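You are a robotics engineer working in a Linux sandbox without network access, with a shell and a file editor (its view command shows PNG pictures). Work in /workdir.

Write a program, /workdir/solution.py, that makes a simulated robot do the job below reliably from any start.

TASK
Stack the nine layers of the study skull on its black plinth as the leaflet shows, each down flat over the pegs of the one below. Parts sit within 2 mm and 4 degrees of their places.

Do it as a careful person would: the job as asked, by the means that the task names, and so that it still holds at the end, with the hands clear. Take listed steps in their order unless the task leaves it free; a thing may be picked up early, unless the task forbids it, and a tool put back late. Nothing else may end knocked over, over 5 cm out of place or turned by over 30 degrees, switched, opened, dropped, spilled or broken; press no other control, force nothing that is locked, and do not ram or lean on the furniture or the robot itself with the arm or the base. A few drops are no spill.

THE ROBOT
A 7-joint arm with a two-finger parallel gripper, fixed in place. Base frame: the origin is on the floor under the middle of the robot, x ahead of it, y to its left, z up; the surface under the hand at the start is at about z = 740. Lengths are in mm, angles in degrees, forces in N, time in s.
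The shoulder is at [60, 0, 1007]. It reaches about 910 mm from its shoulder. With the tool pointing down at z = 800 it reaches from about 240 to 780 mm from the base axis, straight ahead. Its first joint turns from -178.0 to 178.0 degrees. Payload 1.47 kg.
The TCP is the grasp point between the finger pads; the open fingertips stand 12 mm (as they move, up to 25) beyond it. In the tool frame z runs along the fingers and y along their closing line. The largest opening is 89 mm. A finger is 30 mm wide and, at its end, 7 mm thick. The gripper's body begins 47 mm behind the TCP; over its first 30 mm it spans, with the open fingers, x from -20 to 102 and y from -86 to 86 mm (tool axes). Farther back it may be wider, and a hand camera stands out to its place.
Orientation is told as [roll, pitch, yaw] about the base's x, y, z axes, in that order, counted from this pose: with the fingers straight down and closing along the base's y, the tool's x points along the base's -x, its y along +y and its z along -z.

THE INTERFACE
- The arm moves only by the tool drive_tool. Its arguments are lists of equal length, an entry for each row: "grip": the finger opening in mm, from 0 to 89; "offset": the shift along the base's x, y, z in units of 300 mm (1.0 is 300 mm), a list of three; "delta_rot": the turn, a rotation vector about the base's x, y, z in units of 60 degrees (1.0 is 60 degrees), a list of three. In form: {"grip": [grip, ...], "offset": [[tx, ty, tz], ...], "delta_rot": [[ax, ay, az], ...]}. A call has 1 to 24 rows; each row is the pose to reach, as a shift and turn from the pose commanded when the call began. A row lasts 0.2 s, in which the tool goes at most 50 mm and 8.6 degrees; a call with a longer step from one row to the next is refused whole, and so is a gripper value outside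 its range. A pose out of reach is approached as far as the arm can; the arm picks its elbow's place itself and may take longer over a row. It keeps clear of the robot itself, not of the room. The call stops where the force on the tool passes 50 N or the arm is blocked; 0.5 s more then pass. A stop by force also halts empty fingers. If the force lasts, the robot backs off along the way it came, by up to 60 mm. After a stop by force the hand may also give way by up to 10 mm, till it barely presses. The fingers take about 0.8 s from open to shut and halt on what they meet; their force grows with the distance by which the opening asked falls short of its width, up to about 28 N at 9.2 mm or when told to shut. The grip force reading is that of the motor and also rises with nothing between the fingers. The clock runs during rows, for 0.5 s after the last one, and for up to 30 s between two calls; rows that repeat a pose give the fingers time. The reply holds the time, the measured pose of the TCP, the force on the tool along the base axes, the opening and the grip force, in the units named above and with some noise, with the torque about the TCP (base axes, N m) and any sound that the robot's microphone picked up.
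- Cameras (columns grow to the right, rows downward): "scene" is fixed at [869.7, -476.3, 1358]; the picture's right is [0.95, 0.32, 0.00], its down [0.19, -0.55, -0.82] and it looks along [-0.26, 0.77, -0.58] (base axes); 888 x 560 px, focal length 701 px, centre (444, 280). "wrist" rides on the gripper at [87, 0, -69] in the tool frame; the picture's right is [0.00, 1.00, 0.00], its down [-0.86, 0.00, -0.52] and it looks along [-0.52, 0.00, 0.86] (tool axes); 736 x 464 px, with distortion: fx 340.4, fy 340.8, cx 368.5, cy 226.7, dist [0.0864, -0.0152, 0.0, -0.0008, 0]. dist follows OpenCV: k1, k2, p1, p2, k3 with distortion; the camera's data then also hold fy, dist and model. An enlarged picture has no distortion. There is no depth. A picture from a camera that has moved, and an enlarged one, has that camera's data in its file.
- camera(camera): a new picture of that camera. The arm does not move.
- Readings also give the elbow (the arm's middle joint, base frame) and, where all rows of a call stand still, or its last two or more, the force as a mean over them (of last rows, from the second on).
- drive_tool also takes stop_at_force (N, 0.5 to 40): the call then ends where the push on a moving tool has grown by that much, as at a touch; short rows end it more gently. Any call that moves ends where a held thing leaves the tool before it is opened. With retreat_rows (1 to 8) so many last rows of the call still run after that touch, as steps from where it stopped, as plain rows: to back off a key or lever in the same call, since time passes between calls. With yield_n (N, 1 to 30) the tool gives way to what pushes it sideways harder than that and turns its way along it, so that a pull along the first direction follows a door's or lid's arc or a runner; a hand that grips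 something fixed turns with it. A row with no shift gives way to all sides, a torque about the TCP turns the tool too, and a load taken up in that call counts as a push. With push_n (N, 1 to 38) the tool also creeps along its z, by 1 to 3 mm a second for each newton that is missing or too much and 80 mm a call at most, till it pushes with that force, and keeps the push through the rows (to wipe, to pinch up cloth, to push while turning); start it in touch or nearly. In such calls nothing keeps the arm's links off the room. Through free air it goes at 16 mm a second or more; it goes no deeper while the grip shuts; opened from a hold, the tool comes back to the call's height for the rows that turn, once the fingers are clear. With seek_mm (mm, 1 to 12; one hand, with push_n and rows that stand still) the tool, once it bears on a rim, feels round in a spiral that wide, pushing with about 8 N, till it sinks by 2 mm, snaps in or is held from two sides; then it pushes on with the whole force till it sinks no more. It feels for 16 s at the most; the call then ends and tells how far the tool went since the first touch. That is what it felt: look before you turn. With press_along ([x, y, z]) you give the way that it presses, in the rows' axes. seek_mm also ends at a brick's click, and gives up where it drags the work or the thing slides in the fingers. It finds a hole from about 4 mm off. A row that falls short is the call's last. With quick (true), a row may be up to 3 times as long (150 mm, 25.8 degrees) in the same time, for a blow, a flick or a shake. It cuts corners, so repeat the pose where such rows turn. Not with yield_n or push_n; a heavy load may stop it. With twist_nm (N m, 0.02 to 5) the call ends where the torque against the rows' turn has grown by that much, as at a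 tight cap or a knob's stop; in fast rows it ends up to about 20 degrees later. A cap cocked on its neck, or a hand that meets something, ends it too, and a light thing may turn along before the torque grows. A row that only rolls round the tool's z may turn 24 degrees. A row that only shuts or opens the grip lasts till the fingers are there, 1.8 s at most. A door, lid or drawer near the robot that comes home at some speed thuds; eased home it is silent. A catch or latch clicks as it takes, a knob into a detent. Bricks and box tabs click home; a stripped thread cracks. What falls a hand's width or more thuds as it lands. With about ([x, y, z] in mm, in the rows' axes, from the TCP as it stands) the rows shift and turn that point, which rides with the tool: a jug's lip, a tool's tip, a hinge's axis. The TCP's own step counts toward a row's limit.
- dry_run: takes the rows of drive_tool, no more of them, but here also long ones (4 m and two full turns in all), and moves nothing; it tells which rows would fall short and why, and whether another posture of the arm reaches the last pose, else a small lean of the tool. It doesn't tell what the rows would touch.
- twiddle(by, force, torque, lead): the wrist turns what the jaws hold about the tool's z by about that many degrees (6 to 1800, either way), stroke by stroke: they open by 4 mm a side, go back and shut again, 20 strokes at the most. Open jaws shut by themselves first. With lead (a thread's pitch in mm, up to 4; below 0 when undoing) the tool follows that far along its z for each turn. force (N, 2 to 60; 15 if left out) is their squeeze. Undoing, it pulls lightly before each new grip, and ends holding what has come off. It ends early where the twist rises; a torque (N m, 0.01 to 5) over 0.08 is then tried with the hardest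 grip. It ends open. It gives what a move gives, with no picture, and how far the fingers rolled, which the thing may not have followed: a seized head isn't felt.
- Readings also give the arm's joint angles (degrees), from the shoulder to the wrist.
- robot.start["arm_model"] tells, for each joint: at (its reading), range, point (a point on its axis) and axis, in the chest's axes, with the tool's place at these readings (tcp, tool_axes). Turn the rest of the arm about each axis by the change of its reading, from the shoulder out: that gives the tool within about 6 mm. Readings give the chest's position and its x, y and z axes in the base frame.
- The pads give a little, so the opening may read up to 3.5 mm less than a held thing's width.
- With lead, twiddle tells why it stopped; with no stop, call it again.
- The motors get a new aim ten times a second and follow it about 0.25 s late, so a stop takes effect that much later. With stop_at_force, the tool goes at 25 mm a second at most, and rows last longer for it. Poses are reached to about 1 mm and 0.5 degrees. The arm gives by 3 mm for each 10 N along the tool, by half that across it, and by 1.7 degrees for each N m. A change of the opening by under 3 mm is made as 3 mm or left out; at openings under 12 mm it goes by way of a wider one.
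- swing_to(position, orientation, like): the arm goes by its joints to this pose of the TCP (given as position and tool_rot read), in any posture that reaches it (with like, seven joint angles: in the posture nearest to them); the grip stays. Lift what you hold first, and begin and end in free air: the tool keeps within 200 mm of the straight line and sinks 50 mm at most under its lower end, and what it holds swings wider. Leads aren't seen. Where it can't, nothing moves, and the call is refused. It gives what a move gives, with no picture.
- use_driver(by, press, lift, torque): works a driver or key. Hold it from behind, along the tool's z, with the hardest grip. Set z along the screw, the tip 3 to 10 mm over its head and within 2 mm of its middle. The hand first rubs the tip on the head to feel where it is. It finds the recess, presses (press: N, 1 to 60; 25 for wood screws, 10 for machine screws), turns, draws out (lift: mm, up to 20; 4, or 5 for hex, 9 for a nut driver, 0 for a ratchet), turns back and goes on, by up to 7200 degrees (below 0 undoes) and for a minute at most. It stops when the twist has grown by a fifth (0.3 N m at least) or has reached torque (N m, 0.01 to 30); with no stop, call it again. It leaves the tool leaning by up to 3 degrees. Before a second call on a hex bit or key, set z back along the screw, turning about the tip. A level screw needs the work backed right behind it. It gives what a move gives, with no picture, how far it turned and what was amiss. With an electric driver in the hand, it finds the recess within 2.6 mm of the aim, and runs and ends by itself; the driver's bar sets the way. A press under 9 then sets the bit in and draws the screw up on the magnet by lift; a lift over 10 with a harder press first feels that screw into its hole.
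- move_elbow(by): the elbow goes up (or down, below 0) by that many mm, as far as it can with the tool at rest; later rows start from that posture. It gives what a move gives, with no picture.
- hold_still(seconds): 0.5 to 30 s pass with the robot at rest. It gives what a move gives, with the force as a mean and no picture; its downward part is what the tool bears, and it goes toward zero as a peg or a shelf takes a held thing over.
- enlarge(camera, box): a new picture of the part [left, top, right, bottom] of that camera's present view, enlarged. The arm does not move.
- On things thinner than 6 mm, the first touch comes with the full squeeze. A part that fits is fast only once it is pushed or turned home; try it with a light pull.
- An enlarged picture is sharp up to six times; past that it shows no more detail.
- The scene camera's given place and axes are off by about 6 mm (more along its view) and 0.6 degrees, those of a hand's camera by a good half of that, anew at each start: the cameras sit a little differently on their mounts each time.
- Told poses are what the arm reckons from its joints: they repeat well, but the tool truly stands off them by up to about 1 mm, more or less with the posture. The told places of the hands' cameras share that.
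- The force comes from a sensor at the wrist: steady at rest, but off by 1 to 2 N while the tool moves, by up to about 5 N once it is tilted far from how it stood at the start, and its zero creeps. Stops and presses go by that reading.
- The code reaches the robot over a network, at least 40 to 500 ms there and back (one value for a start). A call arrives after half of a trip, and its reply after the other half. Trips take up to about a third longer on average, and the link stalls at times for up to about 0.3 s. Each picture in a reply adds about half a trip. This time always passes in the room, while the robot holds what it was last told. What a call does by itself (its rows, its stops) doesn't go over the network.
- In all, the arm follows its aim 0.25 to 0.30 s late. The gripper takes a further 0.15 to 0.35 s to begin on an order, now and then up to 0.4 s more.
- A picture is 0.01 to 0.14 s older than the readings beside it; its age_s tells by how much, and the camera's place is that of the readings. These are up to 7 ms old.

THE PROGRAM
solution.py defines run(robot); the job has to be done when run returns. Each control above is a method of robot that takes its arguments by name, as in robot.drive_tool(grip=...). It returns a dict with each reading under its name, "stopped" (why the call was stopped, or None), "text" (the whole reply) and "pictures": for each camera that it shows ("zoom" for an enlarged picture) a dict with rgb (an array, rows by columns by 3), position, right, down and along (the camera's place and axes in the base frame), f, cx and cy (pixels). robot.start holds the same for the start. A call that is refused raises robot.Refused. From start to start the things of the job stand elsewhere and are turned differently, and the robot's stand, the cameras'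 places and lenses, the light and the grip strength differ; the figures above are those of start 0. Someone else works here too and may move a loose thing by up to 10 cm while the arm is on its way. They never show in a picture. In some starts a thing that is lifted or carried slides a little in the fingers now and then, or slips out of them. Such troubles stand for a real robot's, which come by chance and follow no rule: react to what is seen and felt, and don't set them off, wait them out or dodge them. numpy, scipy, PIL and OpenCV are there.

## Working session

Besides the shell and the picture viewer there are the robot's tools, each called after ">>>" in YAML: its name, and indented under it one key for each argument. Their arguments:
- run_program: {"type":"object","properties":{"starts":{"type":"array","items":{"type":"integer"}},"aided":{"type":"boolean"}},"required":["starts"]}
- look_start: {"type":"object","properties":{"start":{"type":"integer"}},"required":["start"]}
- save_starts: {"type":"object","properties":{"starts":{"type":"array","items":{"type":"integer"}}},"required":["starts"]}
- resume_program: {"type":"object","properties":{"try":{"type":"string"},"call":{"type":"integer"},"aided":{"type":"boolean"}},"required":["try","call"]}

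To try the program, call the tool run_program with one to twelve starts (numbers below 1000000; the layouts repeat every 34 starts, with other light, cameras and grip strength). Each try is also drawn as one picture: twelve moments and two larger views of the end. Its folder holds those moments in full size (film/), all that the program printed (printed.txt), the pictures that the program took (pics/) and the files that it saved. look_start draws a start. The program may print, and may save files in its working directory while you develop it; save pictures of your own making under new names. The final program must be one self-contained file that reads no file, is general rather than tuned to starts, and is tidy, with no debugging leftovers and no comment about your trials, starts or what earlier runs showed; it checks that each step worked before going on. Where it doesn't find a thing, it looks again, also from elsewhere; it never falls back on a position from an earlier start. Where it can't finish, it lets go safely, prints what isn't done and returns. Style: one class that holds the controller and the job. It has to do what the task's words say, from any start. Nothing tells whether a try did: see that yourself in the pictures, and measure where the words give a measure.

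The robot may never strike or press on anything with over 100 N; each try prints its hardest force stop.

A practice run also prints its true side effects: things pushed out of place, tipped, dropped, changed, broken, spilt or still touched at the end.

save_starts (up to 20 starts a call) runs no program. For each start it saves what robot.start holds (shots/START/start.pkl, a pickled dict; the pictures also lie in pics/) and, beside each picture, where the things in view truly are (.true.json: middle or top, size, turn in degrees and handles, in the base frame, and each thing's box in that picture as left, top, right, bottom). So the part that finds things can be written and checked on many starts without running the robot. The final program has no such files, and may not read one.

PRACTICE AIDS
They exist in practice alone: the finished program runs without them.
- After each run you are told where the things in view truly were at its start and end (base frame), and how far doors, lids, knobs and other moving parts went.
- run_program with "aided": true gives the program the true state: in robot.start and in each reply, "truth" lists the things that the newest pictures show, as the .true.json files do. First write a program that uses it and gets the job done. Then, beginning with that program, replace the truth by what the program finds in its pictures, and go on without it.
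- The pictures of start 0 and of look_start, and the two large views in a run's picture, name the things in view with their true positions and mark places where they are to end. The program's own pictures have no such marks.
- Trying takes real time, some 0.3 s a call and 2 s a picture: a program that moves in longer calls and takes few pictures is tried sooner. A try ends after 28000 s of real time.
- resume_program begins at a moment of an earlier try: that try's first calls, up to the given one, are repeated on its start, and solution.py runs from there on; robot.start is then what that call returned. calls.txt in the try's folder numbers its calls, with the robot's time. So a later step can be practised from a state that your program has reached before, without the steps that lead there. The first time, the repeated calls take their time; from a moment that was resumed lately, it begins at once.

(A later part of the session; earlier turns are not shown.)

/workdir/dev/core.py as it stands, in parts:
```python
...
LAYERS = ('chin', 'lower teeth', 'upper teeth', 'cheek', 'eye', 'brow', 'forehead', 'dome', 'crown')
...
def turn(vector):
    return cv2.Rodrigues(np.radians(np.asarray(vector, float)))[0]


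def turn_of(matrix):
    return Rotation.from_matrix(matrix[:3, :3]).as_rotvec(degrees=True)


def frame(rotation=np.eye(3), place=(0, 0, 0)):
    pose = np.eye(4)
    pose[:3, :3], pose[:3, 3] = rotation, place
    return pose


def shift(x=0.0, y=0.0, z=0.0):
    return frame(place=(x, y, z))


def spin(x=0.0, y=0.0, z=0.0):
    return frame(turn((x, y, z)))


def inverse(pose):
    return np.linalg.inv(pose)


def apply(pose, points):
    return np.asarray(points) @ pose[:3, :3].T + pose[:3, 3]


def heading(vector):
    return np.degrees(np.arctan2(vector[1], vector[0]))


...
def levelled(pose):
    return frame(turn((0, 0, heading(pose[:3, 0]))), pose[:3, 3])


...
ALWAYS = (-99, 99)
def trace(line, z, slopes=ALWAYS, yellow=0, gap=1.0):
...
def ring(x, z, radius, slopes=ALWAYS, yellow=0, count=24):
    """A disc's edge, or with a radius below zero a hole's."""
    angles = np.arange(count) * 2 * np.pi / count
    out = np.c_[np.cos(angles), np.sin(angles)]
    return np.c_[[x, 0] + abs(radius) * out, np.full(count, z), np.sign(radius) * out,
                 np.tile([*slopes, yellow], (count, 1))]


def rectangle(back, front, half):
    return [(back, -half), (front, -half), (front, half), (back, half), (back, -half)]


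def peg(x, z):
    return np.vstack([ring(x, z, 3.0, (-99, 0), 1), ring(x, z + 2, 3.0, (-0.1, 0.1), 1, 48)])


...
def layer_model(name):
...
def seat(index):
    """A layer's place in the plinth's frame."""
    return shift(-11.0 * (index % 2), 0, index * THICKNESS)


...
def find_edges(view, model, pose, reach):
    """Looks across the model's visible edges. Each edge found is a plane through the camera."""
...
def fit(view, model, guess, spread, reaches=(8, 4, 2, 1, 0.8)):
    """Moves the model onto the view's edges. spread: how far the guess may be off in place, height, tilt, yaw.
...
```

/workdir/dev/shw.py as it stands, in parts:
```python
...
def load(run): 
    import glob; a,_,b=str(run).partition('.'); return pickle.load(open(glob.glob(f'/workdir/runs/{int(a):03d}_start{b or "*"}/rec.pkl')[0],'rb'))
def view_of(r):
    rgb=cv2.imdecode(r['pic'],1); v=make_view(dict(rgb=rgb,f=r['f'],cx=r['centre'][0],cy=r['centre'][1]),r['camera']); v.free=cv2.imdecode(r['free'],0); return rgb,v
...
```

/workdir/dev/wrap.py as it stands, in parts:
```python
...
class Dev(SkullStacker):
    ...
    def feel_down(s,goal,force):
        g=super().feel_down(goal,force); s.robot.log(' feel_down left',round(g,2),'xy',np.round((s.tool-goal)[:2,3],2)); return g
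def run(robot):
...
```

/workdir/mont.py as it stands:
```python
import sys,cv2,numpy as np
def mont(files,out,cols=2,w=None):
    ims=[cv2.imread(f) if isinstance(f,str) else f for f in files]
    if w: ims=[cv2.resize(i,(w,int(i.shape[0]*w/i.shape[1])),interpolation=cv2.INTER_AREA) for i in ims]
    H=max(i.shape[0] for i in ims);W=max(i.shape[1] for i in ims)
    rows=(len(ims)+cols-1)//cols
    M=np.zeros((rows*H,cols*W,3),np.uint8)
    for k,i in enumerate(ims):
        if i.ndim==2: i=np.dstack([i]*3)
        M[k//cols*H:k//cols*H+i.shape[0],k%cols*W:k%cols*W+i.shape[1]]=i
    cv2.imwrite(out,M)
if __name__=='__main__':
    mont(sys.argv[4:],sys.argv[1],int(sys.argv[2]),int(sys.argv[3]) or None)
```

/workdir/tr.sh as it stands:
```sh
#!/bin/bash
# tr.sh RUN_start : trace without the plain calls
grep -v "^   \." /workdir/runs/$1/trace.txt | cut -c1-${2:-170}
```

```bash
cd /workdir && cat > dev/t_pl.py <<'E'
import sys; sys.path[:0]=['/workdir','/workdir/dev']
from shw import *
body = rectangle(-81, 95, 55)[::-1]
top=trace(body, -0.8, (-99, -0.08), gap=2); foot=trace(body, -15, (0.15, 99), gap=2); label=trace(rectangle(78.8, 93.5, 35.3), 0.1, yellow=1)
pegs=np.vstack([peg(x,0) for x in (-18,18)])
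V={'old':(np.vstack([top,label]),(10,.02,.02,10)),'all z1':(np.vstack([top,label,pegs]),(10,2,.2,10)),'lab+peg':(np.vstack([label,pegs]),(10,2,.2,10)),'+foot':(np.vstack([top,label,pegs,foot]),(10,2,.2,10))}
for run in ('12.12','12.1','12.19','12.5','12.22','12.33','11.0','11.1','11.7'):
    R=load(run); ref=None; rows=[]
    for i,r in enumerate(R):
        if r['name']=='plinth' and r['found'] is not None and i<18:
            rgb,v=view_of(r); T=r['truth']['plinth']; P=shift(*T['centre'][:2],756)@spin(z=T['yaw']-90)@shift(-7)
            s=f"{run:6}{i:3} {r['who'][:9]}"
            for k,(m,sp) in V.items():
                f=fit(v,m,levelled(r['found']),sp); o=inverse(P)@f.pose
                s+=f" | {k} {o[0,3]:5.1f}{o[1,3]:5.1f}{o[2,3]:5.1f}{heading(o[:3,0]):5.1f} s{f.support:.2f}"
            print(s)
        elif r['name']=='chin' and r['who'] in('is_seated','measure_stack') and r['found'] is not None:
            T=r['truth']['plinth']; P=shift(*T['centre'][:2],756)@spin(z=T['yaw']-90)@shift(-7); o=inverse(P)@r['found']
            print(f"{run:6}{i:3} {r['who'][:9]} | CHN {o[0,3]:5.1f}{o[1,3]:5.1f}{o[2,3]:5.1f}{heading(o[:3,0]):5.1f}")
E
python3 dev/t_pl.py; python3 - <<'E'
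import sys; sys.path[:0]=['/workdir','/workdir/dev']
from shw import *
ims=[]
for run,i in (('12.12',5),('12.12',8),('12.1',8),('12.19',5)):
    r=load(run)[i]; rgb,v=view_of(r); ims.append((255*(rgb[...,::-1]/255.)**0.6).astype(np.uint8)); print(rgb.shape)
mont(ims,'/workdir/a.png',2,900)
E
```

```text
12.12   5 calibrate | old  -2.8 -1.6 -3.1  0.5 s0.66 | all z1  -1.6 -1.5 -4.5  0.3 s0.81 | lab+peg  -2.8 -2.0 -3.1  0.7 s0.83 | +foot  -1.6 -1.5 -4.5  0.3 s0.81
12.12   8 measure_s | old  -3.1 -2.7  0.0 -0.0 s0.79 | all z1  -4.5 -4.3  1.5 -0.0 s0.69 | lab+peg  -0.8  0.5 -2.1  0.0 s0.80 | +foot  -1.2 -0.4 -2.0 -0.0 s0.73
12.12  11 measure_s | old  -2.9 -2.9  0.0 -0.0 s0.79 | all z1  -4.4 -4.6  1.6  0.1 s0.69 | lab+peg  -0.6  0.3 -2.1  0.0 s0.79 | +foot  -1.0 -0.5 -2.0 -0.0 s0.70
12.12  14 measure_s | old  -2.9 -3.0  0.0 -0.0 s0.78 | all z1  -4.4 -4.7  1.6  0.0 s0.68 | lab+peg  -0.7  0.2 -2.1 -0.0 s0.83 | +foot  -1.0 -0.7 -1.9 -0.0 s0.68
12.1    5 calibrate | old  -2.3  0.4 -3.6  0.3 s0.99 | all z1  -2.2  0.4 -3.5  0.3 s0.92 | lab+peg  -2.2  0.4 -1.7  0.3 s0.94 | +foot  -2.2  0.4 -3.5  0.3 s0.92
12.1    8 measure_s | old  -2.0 -0.9  0.0  0.4 s0.85 | all z1  -1.9  0.3  1.1  0.4 s0.93 | lab+peg  -1.8  0.5  1.8  0.4 s0.96 | +foot  -1.9  0.1  1.0  0.4 s0.93
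12.1   11 measure_s | old  -2.1 -0.9  0.0  0.4 s0.86 | all z1  -2.0  0.2  1.0  0.4 s0.92 | lab+peg  -1.9  0.3  1.6  0.5 s0.97 | +foot  -2.0  0.0  0.9  0.4 s0.93
12.1   14 measure_s | old  -2.0 -0.9  0.0  0.4 s0.85 | all z1  -1.9  0.2  1.1  0.4 s0.92 | lab+peg  -1.8  0.3  1.6  0.4 s0.94 | +foot  -1.9  0.0  0.9  0.4 s0.95
12.1   16 is_seated | CHN  -2.3 -0.2  0.5  0.4
12.1   17 is_seated | old  -2.5  0.2  0.5  0.4 s0.93 | all z1  -2.5  0.2  0.0  0.3 s0.93 | lab+peg  -2.6  0.1  1.2  0.4 s0.98 | +foot  -2.5  0.2  0.0  0.3 s0.93
12.1   20 measure_s | CHN  -2.0  0.6  1.4  0.3
12.19   5 calibrate | old   0.8  0.8 -3.3 -0.2 s0.77 | all z1   1.4  0.5 -4.4 -0.0 s0.85 | lab+peg  -0.4  0.8 -1.8 -0.3 s0.84 | +foot   1.4  0.5 -4.4 -0.0 s0.85
12.19   8 measure_s | old   0.9  1.0  0.0 -0.4 s0.77 | all z1   1.6 -0.3 -1.1 -0.2 s0.69 | lab+peg   0.9 -0.0 -0.0 -0.4 s0.90 | +foot   1.6 -0.1 -0.9 -0.2 s0.78
12.19  10 is_seated | CHN   0.9  0.8 -0.0 -0.4
12.19  11 is_seated | old   1.5  0.8 -0.0 -0.2 s0.79 | all z1   1.8  0.6 -0.9 -0.1 s0.87 | lab+peg  -0.0  0.6  1.9 -0.1 s0.98 | +foot   1.8  0.6 -0.9 -0.1 s0.87
12.19  14 measure_s | CHN   0.8  0.7  0.1 -0.6
12.19  17 is_seated | old   1.9  0.7 -0.3 -0.2 s0.72 | all z1   2.2  0.6 -1.1 -0.1 s0.78 | lab+peg   0.4  0.7  1.7 -0.2 s0.81 | +foot   2.2  0.6 -1.1 -0.1 s0.78
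12.5    5 calibrate | old  -1.3 -0.0 -0.8 -0.3 s0.97 | all z1  -1.3  0.0 -0.7 -0.3 s0.92 | lab+peg  -1.3 -0.1  1.1 -0.3 s0.96 | +foot  -1.3  0.0 -0.7 -0.3 s0.92
12.5    8 measure_s | old  -1.3  1.6  0.0 -0.3 s0.85 | all z1  -1.1  0.2  1.2 -0.3 s0.94 | lab+peg  -1.0 -0.0  1.9 -0.3 s0.97 | +foot  -1.1  0.5  1.1 -0.3 s0.97
12.5   10 is_seated | CHN  -1.0  0.4  0.7 -0.3
12.5   11 is_seated | old  -1.4  0.1  0.7 -0.3 s0.90 | all z1  -1.4  0.1 -0.2 -0.3 s0.99 | lab+peg  -1.4  0.1  1.6 -0.3 s0.98 | +foot  -1.4  0.1 -0.2 -0.3 s0.99
12.5   14 measure_s | CHN  -0.1  0.2  1.4 -0.3
12.5   17 is_seated | old  -1.5  0.4  0.7 -0.3 s0.97 | all z1  -1.6  0.4  0.0 -0.3 s0.99 | lab+peg  -1.6  0.4  2.0 -0.3 s0.98 | +foot  -1.6  0.4  0.0 -0.3 s0.99
12.22   5 calibrate | old   0.3 -0.1 -2.9  0.6 s0.99 | all z1   0.3 -0.1 -2.8  0.6 s0.94 | lab+peg   0.3 -0.3 -1.3  0.7 s0.90 | +foot   0.3 -0.1 -2.8  0.6 s0.94
12.22   8 measure_s | old   0.0 -0.5  0.0  0.7 s0.91 | all z1   0.1  0.3  0.8  0.6 s0.93 | lab+peg   0.2  0.5  1.3  0.6 s0.94 | +foot   0.1  0.2  0.7  0.6 s0.83
12.22  10 is_seated | CHN  -0.1  0.3  0.3  0.6
12.22  11 is_seated | old  -0.5  0.1  0.3  0.6 s0.99 | all z1  -0.5  0.1 -0.2  0.6 s0.99 | lab+peg  -0.5 -0.0  0.9  0.6 s0.99 | +foot  -0.5  0.1 -0.2  0.6 s0.99
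12.22  15 measure_s | CHN   0.6  0.4  0.4  0.6
12.33   5 calibrate | old   0.6  0.5 -2.4 -0.3 s0.90 | all z1   0.6  0.5 -2.4 -0.3 s0.84 | lab+peg   0.5  0.5 -0.5 -0.3 s0.93 | +foot   0.6  0.5 -2.4 -0.3 s0.84
12.33   8 measure_s | old  -0.1 -0.3  0.0 -0.2 s0.82 | all z1   0.0  0.6  0.9 -0.3 s0.88 | lab+peg   0.2  0.9  1.8 -0.3 s0.94 | +foot  -0.0  0.2  0.6 -0.3 s0.89
12.33  10 is_seated | CHN   0.0  0.2  0.7 -0.2
12.33  11 is_seated | old   0.2  0.4  0.7 -0.3 s0.92 | all z1   0.1  0.5  0.0 -0.3 s0.98 | lab+peg   0.1  0.4  1.7 -0.3 s0.99 | +foot   0.1  0.5  0.0 -0.3 s0.98
12.33  14 measure_s | CHN  -0.5 -0.3  0.4 -0.3
12.33  17 is_seated | old   0.1  0.2  0.5 -0.3 s0.96 | all z1   0.1  0.2  0.2 -0.3 s0.97 | lab+peg   0.1  0.2  2.1 -0.3 s0.98 | +foot   0.1  0.2  0.2 -0.3 s0.97
11.0    8 measure_s | old   0.6  0.3 -0.0  0.1 s0.82 | all z1   0.9  0.9 -0.5 -0.0 s0.85 | lab+peg   0.4  0.6  0.2  0.1 s0.93 | +foot   0.6  0.2  0.0  0.1 s0.81
11.0   10 is_seated | CHN   0.5  0.0  0.4  0.3
11.0   13 measure_s | CHN   0.6  0.3  0.2  0.3
11.1    8 measure_s | old  -2.6 -0.0 -3.4  0.2 s0.99 | all z1  -2.6  0.1 -3.2  0.1 s0.91 | lab+peg  -2.5  0.3 -2.6  0.2 s0.96 | +foot  -2.6 -0.1 -3.5  0.1 s0.94
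11.1   10 is_seated | CHN  -2.0 -0.2 -3.8  0.1
11.1   13 measure_s | CHN  -1.3  0.5 -3.4 -0.1
11.7    8 measure_s | old  -2.4 -1.5  2.1 -0.1 s0.82 | all z1   0.0  1.5 -0.5 -0.2 s0.86 | lab+peg  -0.6  1.2  0.3 -0.2 s0.92 | +foot  -2.2 -1.3  1.9 -0.1 s0.72
11.7   11 measure_s | old  -2.3 -1.4  2.4 -0.1 s0.81 | all z1   0.1  1.4 -0.1 -0.2 s0.82 | lab+peg  -0.5  1.3  0.6 -0.2 s0.93 | +foot  -2.4 -1.5  2.5 -0.1 s0.68
11.7   14 measure_s | old  -2.8 -1.9  2.4 -0.1 s0.81 | all z1  -0.3  1.1 -0.2 -0.2 s0.82 | lab+peg  -0.8  1.1  0.4 -0.2 s0.93 | +foot  -2.8 -1.9  2.5 -0.1 s0.69
11.7   20 is_seated | CHN  -0.5  0.8  0.5  0.2
11.7   23 measure_s | CHN  -0.0  0.9  0.3  0.2
(461, 736, 3)
(461, 736, 3)
(461, 736, 3)
(461, 736, 3)
```

View /workdir/a.png

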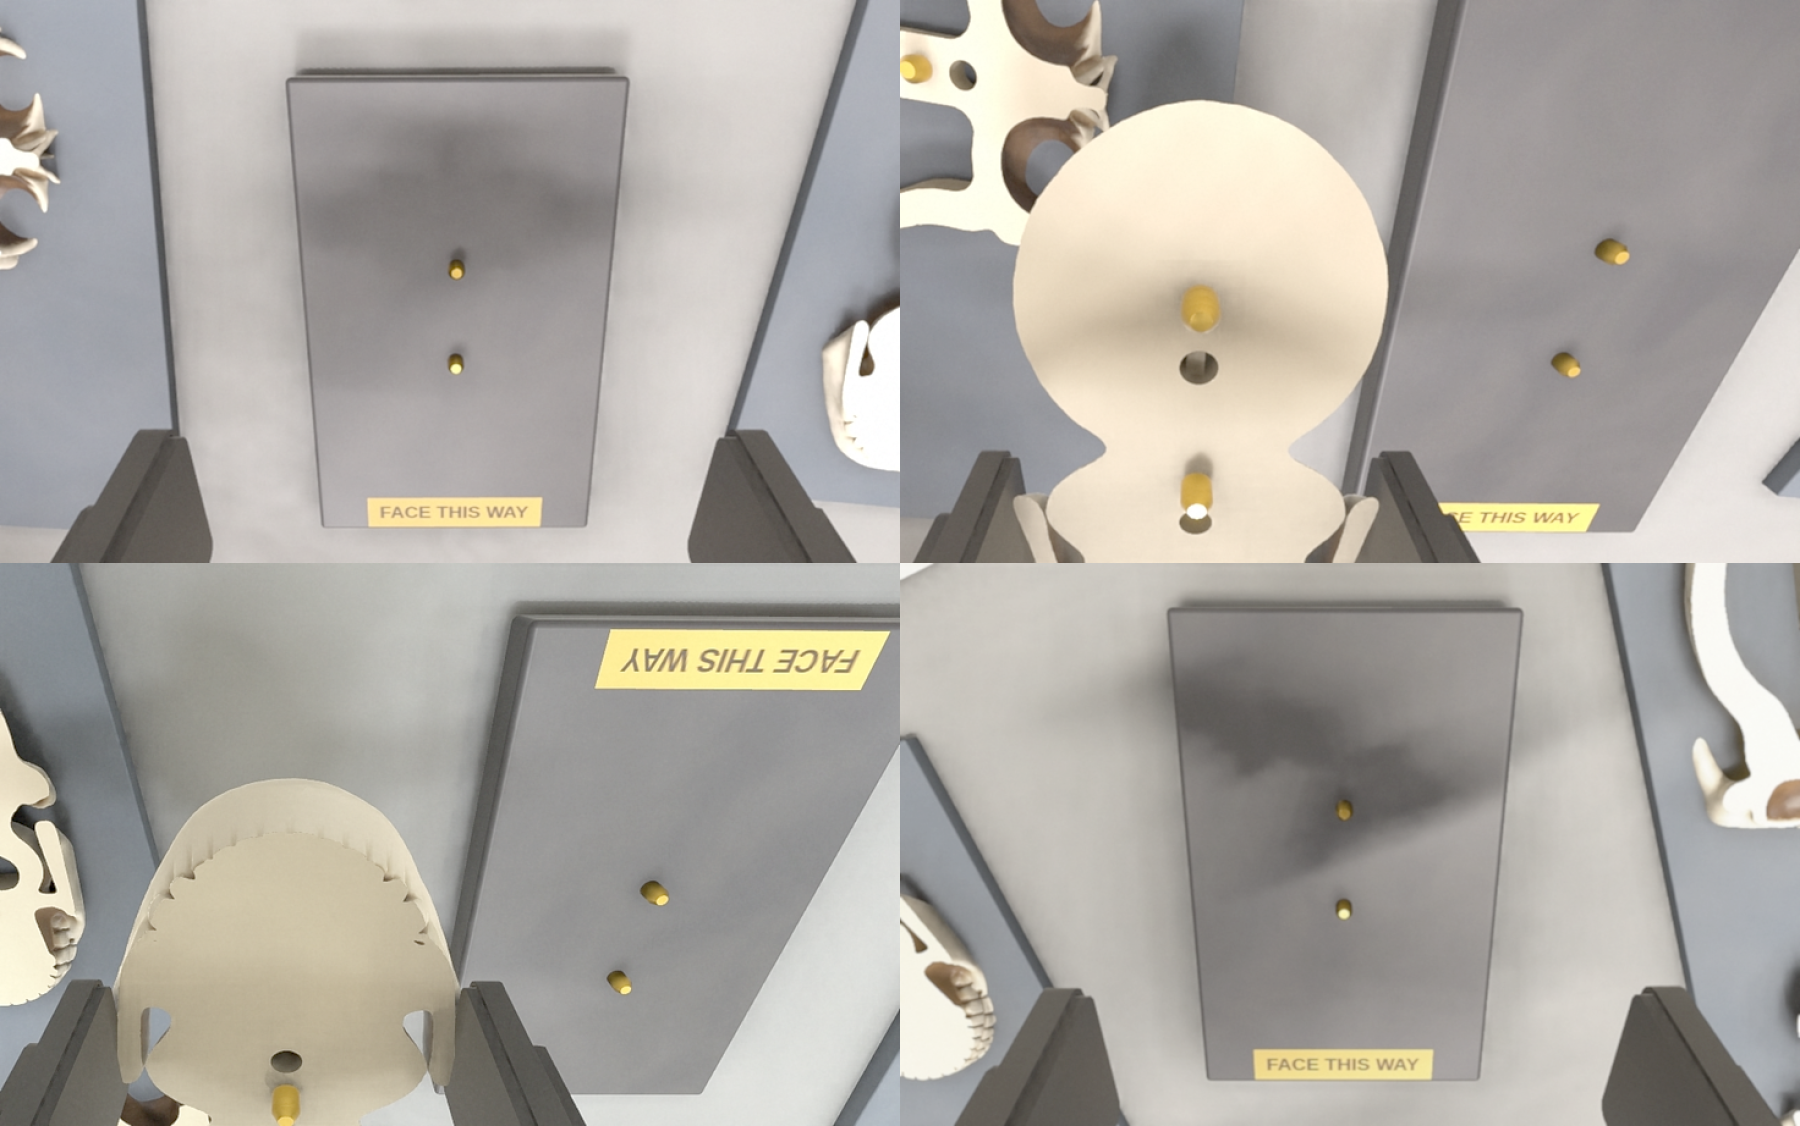

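```bash
cd /workdir && cat > dev/t_pl2.py <<'E'
import sys; sys.path[:0]=['/workdir','/workdir/dev']
from shw import *
names='back front half zbody lb lf lh zl pr1 pr2'.split()
def model(p):
    b,f,h,zb,lb,lf,lh,zl,r1,r2=p
    def box(b,f,h,z,rev,n,**k):
        R=rectangle(b,f,h); R=R[::-1] if rev else R
        out=[]
        for A,B,m in zip(R,R[1:],n):
            A,B=np.array(A,float),np.array(B,float); t=(np.arange(m)+.5)/m*.9+.05; d=(B-A)/np.linalg.norm(B-A)
            out.append(np.c_[A+t[:,None]*(B-A),np.full(m,z),np.tile([d[1],-d[0],*k.get('s',ALWAYS),k.get('y',0)],(m,1))])
        return np.vstack(out)
    return np.vstack([box(b,f,h,zb,1,(50,80,50,80),s=(-1,-.08)),box(lb,lf,lh,zl,0,(14,66,14,66),y=1)]+[np.vstack([ring(x,0,r1,(-99,0),1),ring(x,2,r2,(-.1,.1),1,48)]) for x in (-18,18)])
p=np.array([-81,95,55,-1.5,78.8,93.5,35.4,.1,3,3.])
D=[]
for run in ('12.12','12.1','12.19','12.5','12.22','12.33','11.0','11.1','11.7'):
    R=load(run); n=0
    for i,r in enumerate(R):
        if r['name']=='plinth' and r['found'] is not None and i<24:
            if r['who']=='measure_stack':
                n+=1
                if n>1: continue
            rgb,v=view_of(r); m=model(p); y=m[m[:,7]>0]
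            ref=None
            if r['who']=='is_seated':
                k=LAYERS.index(R[i-1]['name']); ref=R[i-1]['found']@inverse(seat(k))
                P=fit(v,y,ref,(3,.02,.02,3)).pose
            else: P=fit(v,y,levelled(r['found']),(10,2,.2,10)).pose
            D.append([run,i,r['who'],v,P,ref])
for it in range(3):
    m=model(p); obs=[]
    for d in D:
        e=find_edges(d[3],m,d[4],1.2)
        idx=np.array([np.abs(m[:,:3]-q).sum(1).argmin() for q in e.points]); obs.append((idx,e))
    def res(x,split=False):
        m=model(x[:len(p)]); out=[]
        for j,(d,(idx,e)) in enumerate(zip(D,obs)):
            q=x[len(p)+6*j:][:6]; P=d[4]@frame(turn(q[3:]),q[:3])
            out.append((apply(inverse(d[3].camera)@P,m[idx,:3])*e.planes).sum(1)+.15*e.size)
            if d[5] is not None: o=inverse(d[5])@P; out.append(np.r_[o[2,3]*2,turn_of(o)[:2]*4])
            else: out.append(turn_of(levelled(P).T@P)[:2]*1.0)
        return np.concatenate(out+[[(x[7]-.1)*3]])
    s=least_squares(res,np.r_[p,np.zeros(6*len(D))],loss='soft_l1',f_scale=.15,max_nfev=15)
    p=s.x[:len(p)]
    for j,d in enumerate(D): q=s.x[len(p)+6*j:][:6]; d[4]=d[4]@frame(turn(q[3:]),q[:3])
    print(dict(zip(names,p.round(2).tolist())),np.median(np.abs(s.fun)).round(3))
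E
time python3 dev/t_pl2.py
```

```text
{'back': -80.86, 'front': 94.8, 'half': 54.86, 'zbody': -1.09, 'lb': 78.67, 'lf': 93.62, 'lh': 35.55, 'zl': -0.32, 'pr1': 2.52, 'pr2': 2.7} 0.041
{'back': -80.84, 'front': 94.8, 'half': 54.86, 'zbody': -1.02, 'lb': 78.65, 'lf': 93.58, 'lh': 35.53, 'zl': -0.27, 'pr1': 2.53, 'pr2': 2.7} 0.037
{'back': -80.86, 'front': 94.8, 'half': 54.86, 'zbody': -1.03, 'lb': 78.65, 'lf': 93.58, 'lh': 35.53, 'zl': -0.26, 'pr1': 2.52, 'pr2': 2.7} 0.038
real	0m15.167s
user	0m17.273s
sys	0m0.380s
```

```bash
cd /workdir && for s in 19 22 33 5; do echo == $s; ./tr.sh 012_start$s 130 | grep -E "HOLD|feel_down|TROUBLE|SET ASIDE|PICK|LOCATE|T moved|knob" | awk '{printf "%s%s", (/^PICK/?"\n":" |"), $0}' | sed 's/feel_down left/fd/g; s/xy \[[^]]*\]//g; s/  */ /g' | cut -c1-330; echo; done; python3 - <<'E'
import sys; sys.path[:0]=['/workdir','/workdir/dev']
from core import *
for n in LAYERS[1:8]:
    m=layer_model(n); p=m[(m[:,7]==0)&(m[:,2]>11)&(np.abs(np.abs(m[:,1])-7.1)<0.35)&(m[:,4]*m[:,1]>0)&(np.abs(m[:,4])>.9)]
    print(n,p[:,0].min().round(1),p[:,0].max().round(1))
E
```

```text
== 19

PICK chin | HOLD x 22 pitch 0 open 86 cost 0.0 firm True direct True r/roll [570. 40.] | fd -0.49 | fd 1.79 
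PICK lower teeth | HOLD x -16.5 pitch 0 open 18 cost 5.1 firm True direct True r/roll [671. 16.] | fd -0.37 | fd 1.62 
PICK upper teeth | HOLD x -30 pitch 30 open 18 cost 74.8 firm False direct False r/roll [809. 9.] | fd -0.03 |TROUBLE |LOCATE upper teeth
PICK upper teeth | HOLD x -30 pitch 30 open 18 cost 74.8 firm False direct False r/roll [812. -10.] | fd 0.28 |SET ASIDE | fd 11.31 
PICK upper teeth | HOLD x -20.0 pitch 0 open 20 cost 1.8 firm True direct True r/roll [ 581. -118.] | fd 0.34 | fd 2.14 
PICK cheek | HOLD x -4 pitch 8 open 22 cost 8.0 firm True direct True r/roll [727. 30.] | fd 0.23 | fd 1.66 
PICK eye | HOLD x -12 pitch 0 open 24 cost 0.0 firm True direct False r/roll [432. 1.] | fd 0.91 |SET ASIDE | fd 11.87 
PICK eye | HOLD x -12 pitch 0 open 24 cost 0.0 firm True direct True r/roll [ 441. -118.] | fd -0.14 | fd 2.11 
PICK brow | HOLD x 0 pitch 0 open 24 cost 0.0 firm True direct True r/roll [684. -57.] | fd 0.05 | fd 1.41 
PICK forehead | HOLD x -14 pitch 16 open 24 cost 16.0 firm True direct True r/roll [734. -9.] | fd -0.14 | fd 1.94 
PICK dome | HOLD x 9.3 pitch 0 open 18 cost 6.1 firm True direct True r/roll [435. 128.] | fd 0.07 | fd 2.25 | T moved dome [641.0, 296.0, 842.0] -65.0 -> [642.0, 296.0, 859.0] -65.0 0 | T moved dome [642.0, 296.0, 859.0] -65.0 -> [646.0, 297.0, 948.0] -65.0 9 |TROUBLE | T moved dome [646.0, 297.0, 948.0] -65.0 -> [646.0, 297.0,

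== 22

PICK chin | HOLD x 22 pitch 0 open 86 cost 0.0 firm True direct True r/roll [ 551. -124.] | fd 0.31 | fd 2.5 
PICK lower teeth | HOLD x -16.5 pitch 0 open 18 cost 5.1 firm True direct False r/roll [541. 6.] | fd -0.32 |SET ASIDE | fd 12.6 
PICK lower teeth | HOLD x -16.5 pitch 0 open 18 cost 5.1 firm True direct True r/roll [ 533. -121.] | fd 0.09 | fd 1.74 
PICK upper teeth | HOLD x -4.0 pitch 16 open 18 cost 21.0 firm True direct False r/roll [754. 50.] | fd 0.71 |SET ASIDE | fd 12.17 
PICK upper teeth | HOLD x -20.0 pitch 0 open 20 cost 1.8 firm True direct True r/roll [ 576. -122.] | fd 0.34 | fd 1.97 
PICK cheek | HOLD x -4 pitch 0 open 22 cost 0.0 firm True direct True r/roll [ 681. -138.] | fd -0.29 |TROUBLE |LOCATE cheek
PICK cheek | HOLD x -4 pitch 0 open 22 cost 0.0 firm True direct True r/roll [ 684. -135.] | fd -0.42 | fd 2.11 
PICK eye | HOLD x -12 pitch 0 open 24 cost 0.0 firm True direct False r/roll [340. 9.] | fd 0.12 |SET ASIDE | fd 12.3 
PICK eye | HOLD x -12 pitch 0 open 24 cost 0.0 firm True direct True r/roll [335. 122.] | fd -0.19 | fd 1.53 
PICK brow | HOLD x 0 pitch 0 open 24 cost 0.0 firm True direct True r/roll [ 656. -119.] | fd 0.08 |TROUBLE |LOCATE brow
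PICK brow | HOLD x 0 pitch 0 open 24 cost 0.0 firm True direct True r/roll [ 654. -115.] | fd 0.6 | fd 1.57 
PICK forehead | HOLD x -14 pitch 0 open 24 cost 0.0 firm True direct True r/roll [621. 4.] | fd 0.2 | fd 1.65 
PICK dome | HOLD x 9.3 pitch 0 open 18 cost 6.1 firm True direct True r/roll [311. -23.] | fd -0.1 | fd 1.6 | T moved dome [516.0, -235.0, 843.0] 69.0 -> [517.0, -236.0, 860.0] 69.0 0 | T moved dome [517.0, -236.0, 860.0] 69.0 -> [525.0, -240.0, 945.0] 70.0 9 |TROUBLE | T moved dome [526.0, -240.0, 946.0] 70.0 -> [526.0, -240.0,

== 33

PICK chin | HOLD x 22 pitch 0 open 86 cost 0.0 firm True direct True r/roll [ 470. -145.] | fd 0.8 | fd 2.67 
PICK lower teeth | HOLD x -16.5 pitch 0 open 18 cost 5.1 firm True direct True r/roll [ 644. -140.] | fd 0.23 | fd 1.77 
PICK upper teeth | HOLD x -14 pitch 8 open 20 cost 8.0 firm True direct True r/roll [740. -37.] | fd -0.18 | fd 1.66 
PICK cheek | HOLD x -4 pitch 0 open 22 cost 0.0 firm True direct True r/roll [641. 25.] | fd 0.57 | fd 2.23 
PICK eye | HOLD x -12 pitch 0 open 24 cost 0.0 firm True direct True r/roll [365. 10.] | fd -0.31 | fd 2.16 
PICK brow | HOLD x 0 pitch 0 open 24 cost 0.0 firm True direct True r/roll [605. 63.] | fd -0.04 | fd 1.61 
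PICK forehead | HOLD x -30 pitch 24 open 18 cost 68.8 firm False direct False r/roll [726. 6.] | fd -0.06 |SET ASIDE | fd 12.5 
PICK forehead | HOLD x -14 pitch 0 open 24 cost 0.0 firm True direct True r/roll [628. -92.] | fd 0.94 | fd 1.37 
PICK dome | HOLD x 9.3 pitch 0 open 18 cost 6.1 firm True direct True r/roll [ 455. -117.] | fd -0.18 | fd 2.24 
PICK crown | HOLD x -1.8 pitch 0 open 28 cost 0.0 firm True direct True r/roll [529. -6.] | T moved crown [244.0, 493.0, 762.0] -176.0 -> [215.0, 438.0, 762.0] -179.0 0 | fd 0.32 |TROUBLE
PICK crown |LOCATE crown | HOLD x -1.8 pitch 0 open 28 cost 50.0 firm True direct True r/roll [467. -11.] | fd -0.26 | fd 2.0 | M 62 knob_in_place crown sup 0.98 sc 0.98 vs guess [0.34, -0.86, -0.0][-0.0, 0.0, 0.0] z 845.72 tilt 0.00 | M 63 knob_in_place crown sup 1.00 sc 1.00 vs guess [0.09, 0.08, -0.0][-0.0, 0.0, -0.0] z 845.7

== 5

PICK chin | HOLD x 22 pitch 0 open 86 cost 0.0 firm True direct True r/roll [ 571. -140.] | fd 0.1 | fd 2.9 
PICK lower teeth | HOLD x -16.5 pitch 0 open 18 cost 5.1 firm True direct True r/roll [650. -2.] | fd -0.04 | fd 1.72 
PICK upper teeth | HOLD x -14 pitch 36 open 20 cost 36.0 firm True direct False r/roll [834. -9.] | fd 0.09 |SET ASIDE | fd 13.0 
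PICK upper teeth | HOLD x -20.0 pitch 0 open 20 cost 1.8 firm True direct True r/roll [591. -92.] | fd 0.65 | fd 1.94 
PICK cheek | HOLD x -4 pitch 8 open 22 cost 8.0 firm True direct False r/roll [727. 30.] | fd -0.23 |SET ASIDE | fd 13.13 
PICK cheek | HOLD x -4 pitch 0 open 22 cost 0.0 firm True direct True r/roll [ 593. -121.] | fd -0.21 | fd 1.78 
PICK eye | HOLD x -12 pitch 0 open 24 cost 0.0 firm True direct True r/roll [439. 9.] | fd -0.2 | fd 1.87 
PICK brow | HOLD x -6.0 pitch 0 open 24 cost 1.8 firm True direct True r/roll [712. 8.] | fd -0.62 | fd 1.95 
PICK forehead | HOLD x -2.0 pitch 0 open 24 cost 3.6 firm True direct True r/roll [ 716. -145.] | fd 0.17 | fd 1.45 
PICK dome | HOLD x 9.3 pitch 0 open 18 cost 6.1 firm True direct True r/roll [597. 84.] | fd -0.02 | fd 1.63 
PICK crown | HOLD x -1.8 pitch 0 open 28 cost 0.0 firm True direct True r/roll [497. -26.] | fd -0.14 | fd 1.78 | M 59 knob_in_place crown sup 1.00 sc 1.00 vs guess [0.87, 1.06, -0.0][-0.0, 0.0, -0.0] z 846.06 tilt 0.00 | M 60 knob_in_place crown sup 1.00 sc 1.00 vs guess [0.78, 0.79, 0.0][-0.0, 0.0, -0.0] z 846.06 tilt 0.00

lower teeth -31.6 27.8
upper teeth -53.8 17.3
cheek -46.1 28.0
eye -57.3 33.4
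brow -43.1 27.9
forehead -42.5 16.7
dome -6.1 24.0
```

```bash
cd /workdir && grep -n -m3 -B3 -A1 "feel_down left 8" runs/012_start12/trace.txt | cut -c1-420; cat > solution.py <<'E'
def run(robot):
    def show(r):
        t=[(x['name'][:6],x['centre'],x.get('yaw'),x.get('tilt')) for x in (r['truth']['things'] if isinstance(r['truth'],dict) else r['truth']) if 'chin' in x['name'] or 'plinth' in x['name']]
        print(r['clock'],r['gripper_width'],r['finger_force'],r['position'],r['force'],t,r['stopped'],[l for l in r['text'].split('\n') if l.split(':')[0] not in ('clock','position','tool_rot','force','wrist_torque','gripper_width','finger_force','joint angles','elbow','chest position','chest axes',"joints allow a turn about the tool's z of")])
    def go(g,dz=0,n=1,**k):
        show(robot.drive_tool(grip=[g]*n,offset=[[0,0,dz/300*(i+1)/n] for i in range(n)],delta_rot=[[0,0,0]]*n,**k))
    go(0,0,2,push_n=6,seek_mm=4,press_along=[0,0,-1])
    go(0,0,2)
    go(86)
    go(86,17,4)
E
```

```text
53-   . 47 drive 4 109.0 [349.0, -225.4, 787.5] [-0.1, 0.1, -176.1] F [0.2, -0.4, -0.9] w 72.5 q [-29, 1, -9, 150, 1, 28, -43]  mean force: [0.31, -0.39, -0.92]
54-   . 48 drive 4 110.4 [349.6, -225.2, 786.9] [-0.1, 0.4, -176.1] F [0.3, -0.6, -1.0] w 72.5 q [-29, 2, -9, 150, 1, 28, -43]  mean force: [0.38, -0.54, -0.87]
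55-   . 49 drive 13 112.4 [349.9, -225.7, 782.9] [-0.1, 0.4, -176.1] F [0.1, -0.1, 0.3] w 72.5 q [-29, 2, -9, 150, 2, 27, -43] stopped in row 7: the force on the tool changed by as much as was asked; the commanded pose now lies on the row's line, as far along as the tool got stopped in row 7: the force on the tool changed by as much as was asked; the commanded pose now lies on the row's line, as far along as the tool
56: feel_down left 8.54 xy [ 0.1  -0.15]
57-   . 50 drive 6 114.2 [349.9, -225.5, 798.0] [-0.1, 0.4, -176.1] F [0.5, -0.4, -1.0] w 72.5 q [-29, 0, -9, 150, 0, 30, -42]  mean force: [0.46, -0.38, -1.0]
--
64-   . 57 drive 4 122.2 [349.1, -226.0, 787.4] [0.0, -0.2, -175.8] F [0.4, -0.3, -1.0] w 72.5 q [-27, 2, -11, 150, 0, 29, -42]  mean force: [0.48, -0.41, -1.14]
65-   . 58 drive 4 123.6 [349.7, -225.2, 787.0] [-0.4, 0.0, -175.8] F [0.3, -0.4, -0.5] w 72.5 q [-27, 2, -11, 150, 1, 29, -43]  mean force: [0.3, -0.45, -0.77]
66-   . 59 drive 13 125.8 [350.2, -225.6, 782.7] [0.0, -0.2, -175.8] F [-0.2, 0.0, 0.8] w 72.5 q [-27, 2, -11, 150, 1, 28, -42] stopped in row 8: the force on the tool changed by as much as was asked; the commanded pose now lies on the row's line, as far along as the tool got stopped in row 8: the force on the tool changed by as much as was asked; the commanded pose now lies on the row's line, as far along as the too
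67: feel_down left 8.32 xy [0.7  0.18]
68-   . 60 drive 6 127.6 [349.7, -225.6, 798.2] [0.0, -0.2, -175.8] F [0.5, -0.3, -1.1] w 72.5 q [-27, 0, -11, 150, 0, 31, -42]  mean force: [0.46, -0.41, -0.98]
--
75-   . 67 drive 4 135.6 [349.8, -225.6, 787.9] [-0.1, -0.6, -175.9] F [0.2, -0.2, -0.8] w 72.5 q [-26, 2, -12, 150, 0, 29, -42]  mean force: [0.46, -0.12, -0.96]
76-   . 68 drive 4 137.1 [349.8, -225.6, 787.5] [-0.1, -0.6, -175.9] F [0.5, -0.2, -1.1] w 72.5 q [-26, 2, -12, 150, 0, 29, -42]  mean force: [0.62, -0.31, -1.05]
77-   . 69 drive 13 139.1 [350.6, -225.7, 782.7] [-0.1, -0.6, -175.9] F [0.1, -0.4, 0.0] w 72.5 q [-26, 3, -12, 150, 1, 28, -42] stopped in row 7: the force on the tool changed by as much as was asked; the commanded pose now lies on the row's line, as far along as the tool got stopped in row 7: the force on the tool changed by as much as was asked; the commanded pose now lies on the row's line, as far along as the to
78: feel_down left 8.28 xy [ 0.79 -0.2 ]
79-   . 70 drive 6 140.9 [350.1, -225.2, 797.4] [-0.1, -0.6, -175.9] F [0.5, -0.4, -0.9] w 72.5 q [-26, 0, -12, 149, -1, 31, -41]  mean force: [0.4, -0.42, -0.88]
```

>>> resume_program:
  try: "012_start12"
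  call: 49
  aided: true

```text
start 12: the program ran to its end; ended at 121 s after 4 calls; force stops 0; side effects: none; picture: runs/016_start12/film.png
truly, at the start (base frame, mm): skull plinth middle [361.0, -228.0, 751.0], turned -86.0 degrees; chin layer middle [379.0, -405.0, 757.0], turned -92.0 degrees; lower teeth layer middle [558.0, -84.0, 757.0], turned -31.0 degrees; upper teeth layer middle [584.0, -544.0, 757.0], turned 179.0 degrees; cheek layer middle [555.0, -411.0, 757.0], turned -92.0 degrees; eye layer middle [418.0, -24.0, 757.0], turned -5.0 degrees; brow layer middle [371.0, -523.0, 757.0], turned -92.0 degrees; forehead layer middle [606.0, 130.0, 754.0], turned -93.0 degrees; dome layer middle [308.0, 59.0, 756.0], turned -90.0 degrees; crown layer middle [415.0, 164.0, 754.0], turned -71.0 degrees; skull board middle [430.0, 0.0, 744.0], turned -90.0 degrees; skull leaflet middle [767.0, -315.0, 873.0], turned -93.0 degrees
truly, at the end (base frame, mm): skull plinth middle [361.0, -227.0, 751.0], turned -86.0 degrees; chin layer middle [359.0, -227.0, 765.0], turned -86.0 degrees; lower teeth layer middle [558.0, -84.0, 757.0], turned -31.0 degrees; upper teeth layer middle [584.0, -544.0, 757.0], turned 179.0 degrees; cheek layer middle [555.0, -411.0, 757.0], turned -92.0 degrees; eye layer middle [418.0, -24.0, 757.0], turned -5.0 degrees; brow layer middle [371.0, -523.0, 757.0], turned -92.0 degrees; forehead layer middle [606.0, 130.0, 754.0], turned -93.0 degrees; dome layer middle [308.0, 59.0, 756.0], turned -90.0 degrees; skull board middle [430.0, 0.0, 744.0], turned -90.0 degrees; layer board middle [465.0, -467.0, 744.0], turned -92.0 degrees; skull leaflet middle [767.0, -315.0, 873.0], turned -93.0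 degrees
117.4 72.5 27.1 [346.9, -227.5, 775.9] [1.0, -1.2, 0.8] [('skull ', [361.0, -227.0, 751.0], -86.0, 0), ('chin l', [359.0, -227.0, 765.0], -86.0, 0)] stopped in row 2: it sank and bears again, or is held from two sides; the commanded pose is now the measured one ['mean force: [-0.2, -0.28, 4.19]', 'the tool went since the first touch: [-3.3, -1.7, -7.0]', 'stopped in row 2: it sank and bears again, or is held from two sides; the commanded pose is now the measured one']
118.4 72.5 28.1 [346.9, -227.5, 775.9] [0.7, -0.8, 0.1] [('skull ', [361.0, -227.0, 751.0], -86.0, 0), ('chin l', [359.0, -227.0, 765.0], -86.0, 0)] None ['mean force: [0.86, -0.76, 0.06]']
119.6 85.5 0.1 [346.8, -227.5, 775.8] [0.2, -0.4, -0.2] [('skull ', [361.0, -227.0, 751.0], -86.0, 0), ('chin l', [359.0, -227.0, 765.0], -86.0, 0)] None ['mean force: [0.45, -0.42, -0.22]']
121.0 85.5 0.1 [347.0, -227.4, 793.1] [0.4, -0.5, -0.4] [('skull ', [361.0, -227.0, 751.0], -86.0, 0), ('chin l', [359.0, -227.0, 765.0], -86.0, 0)] None []
```

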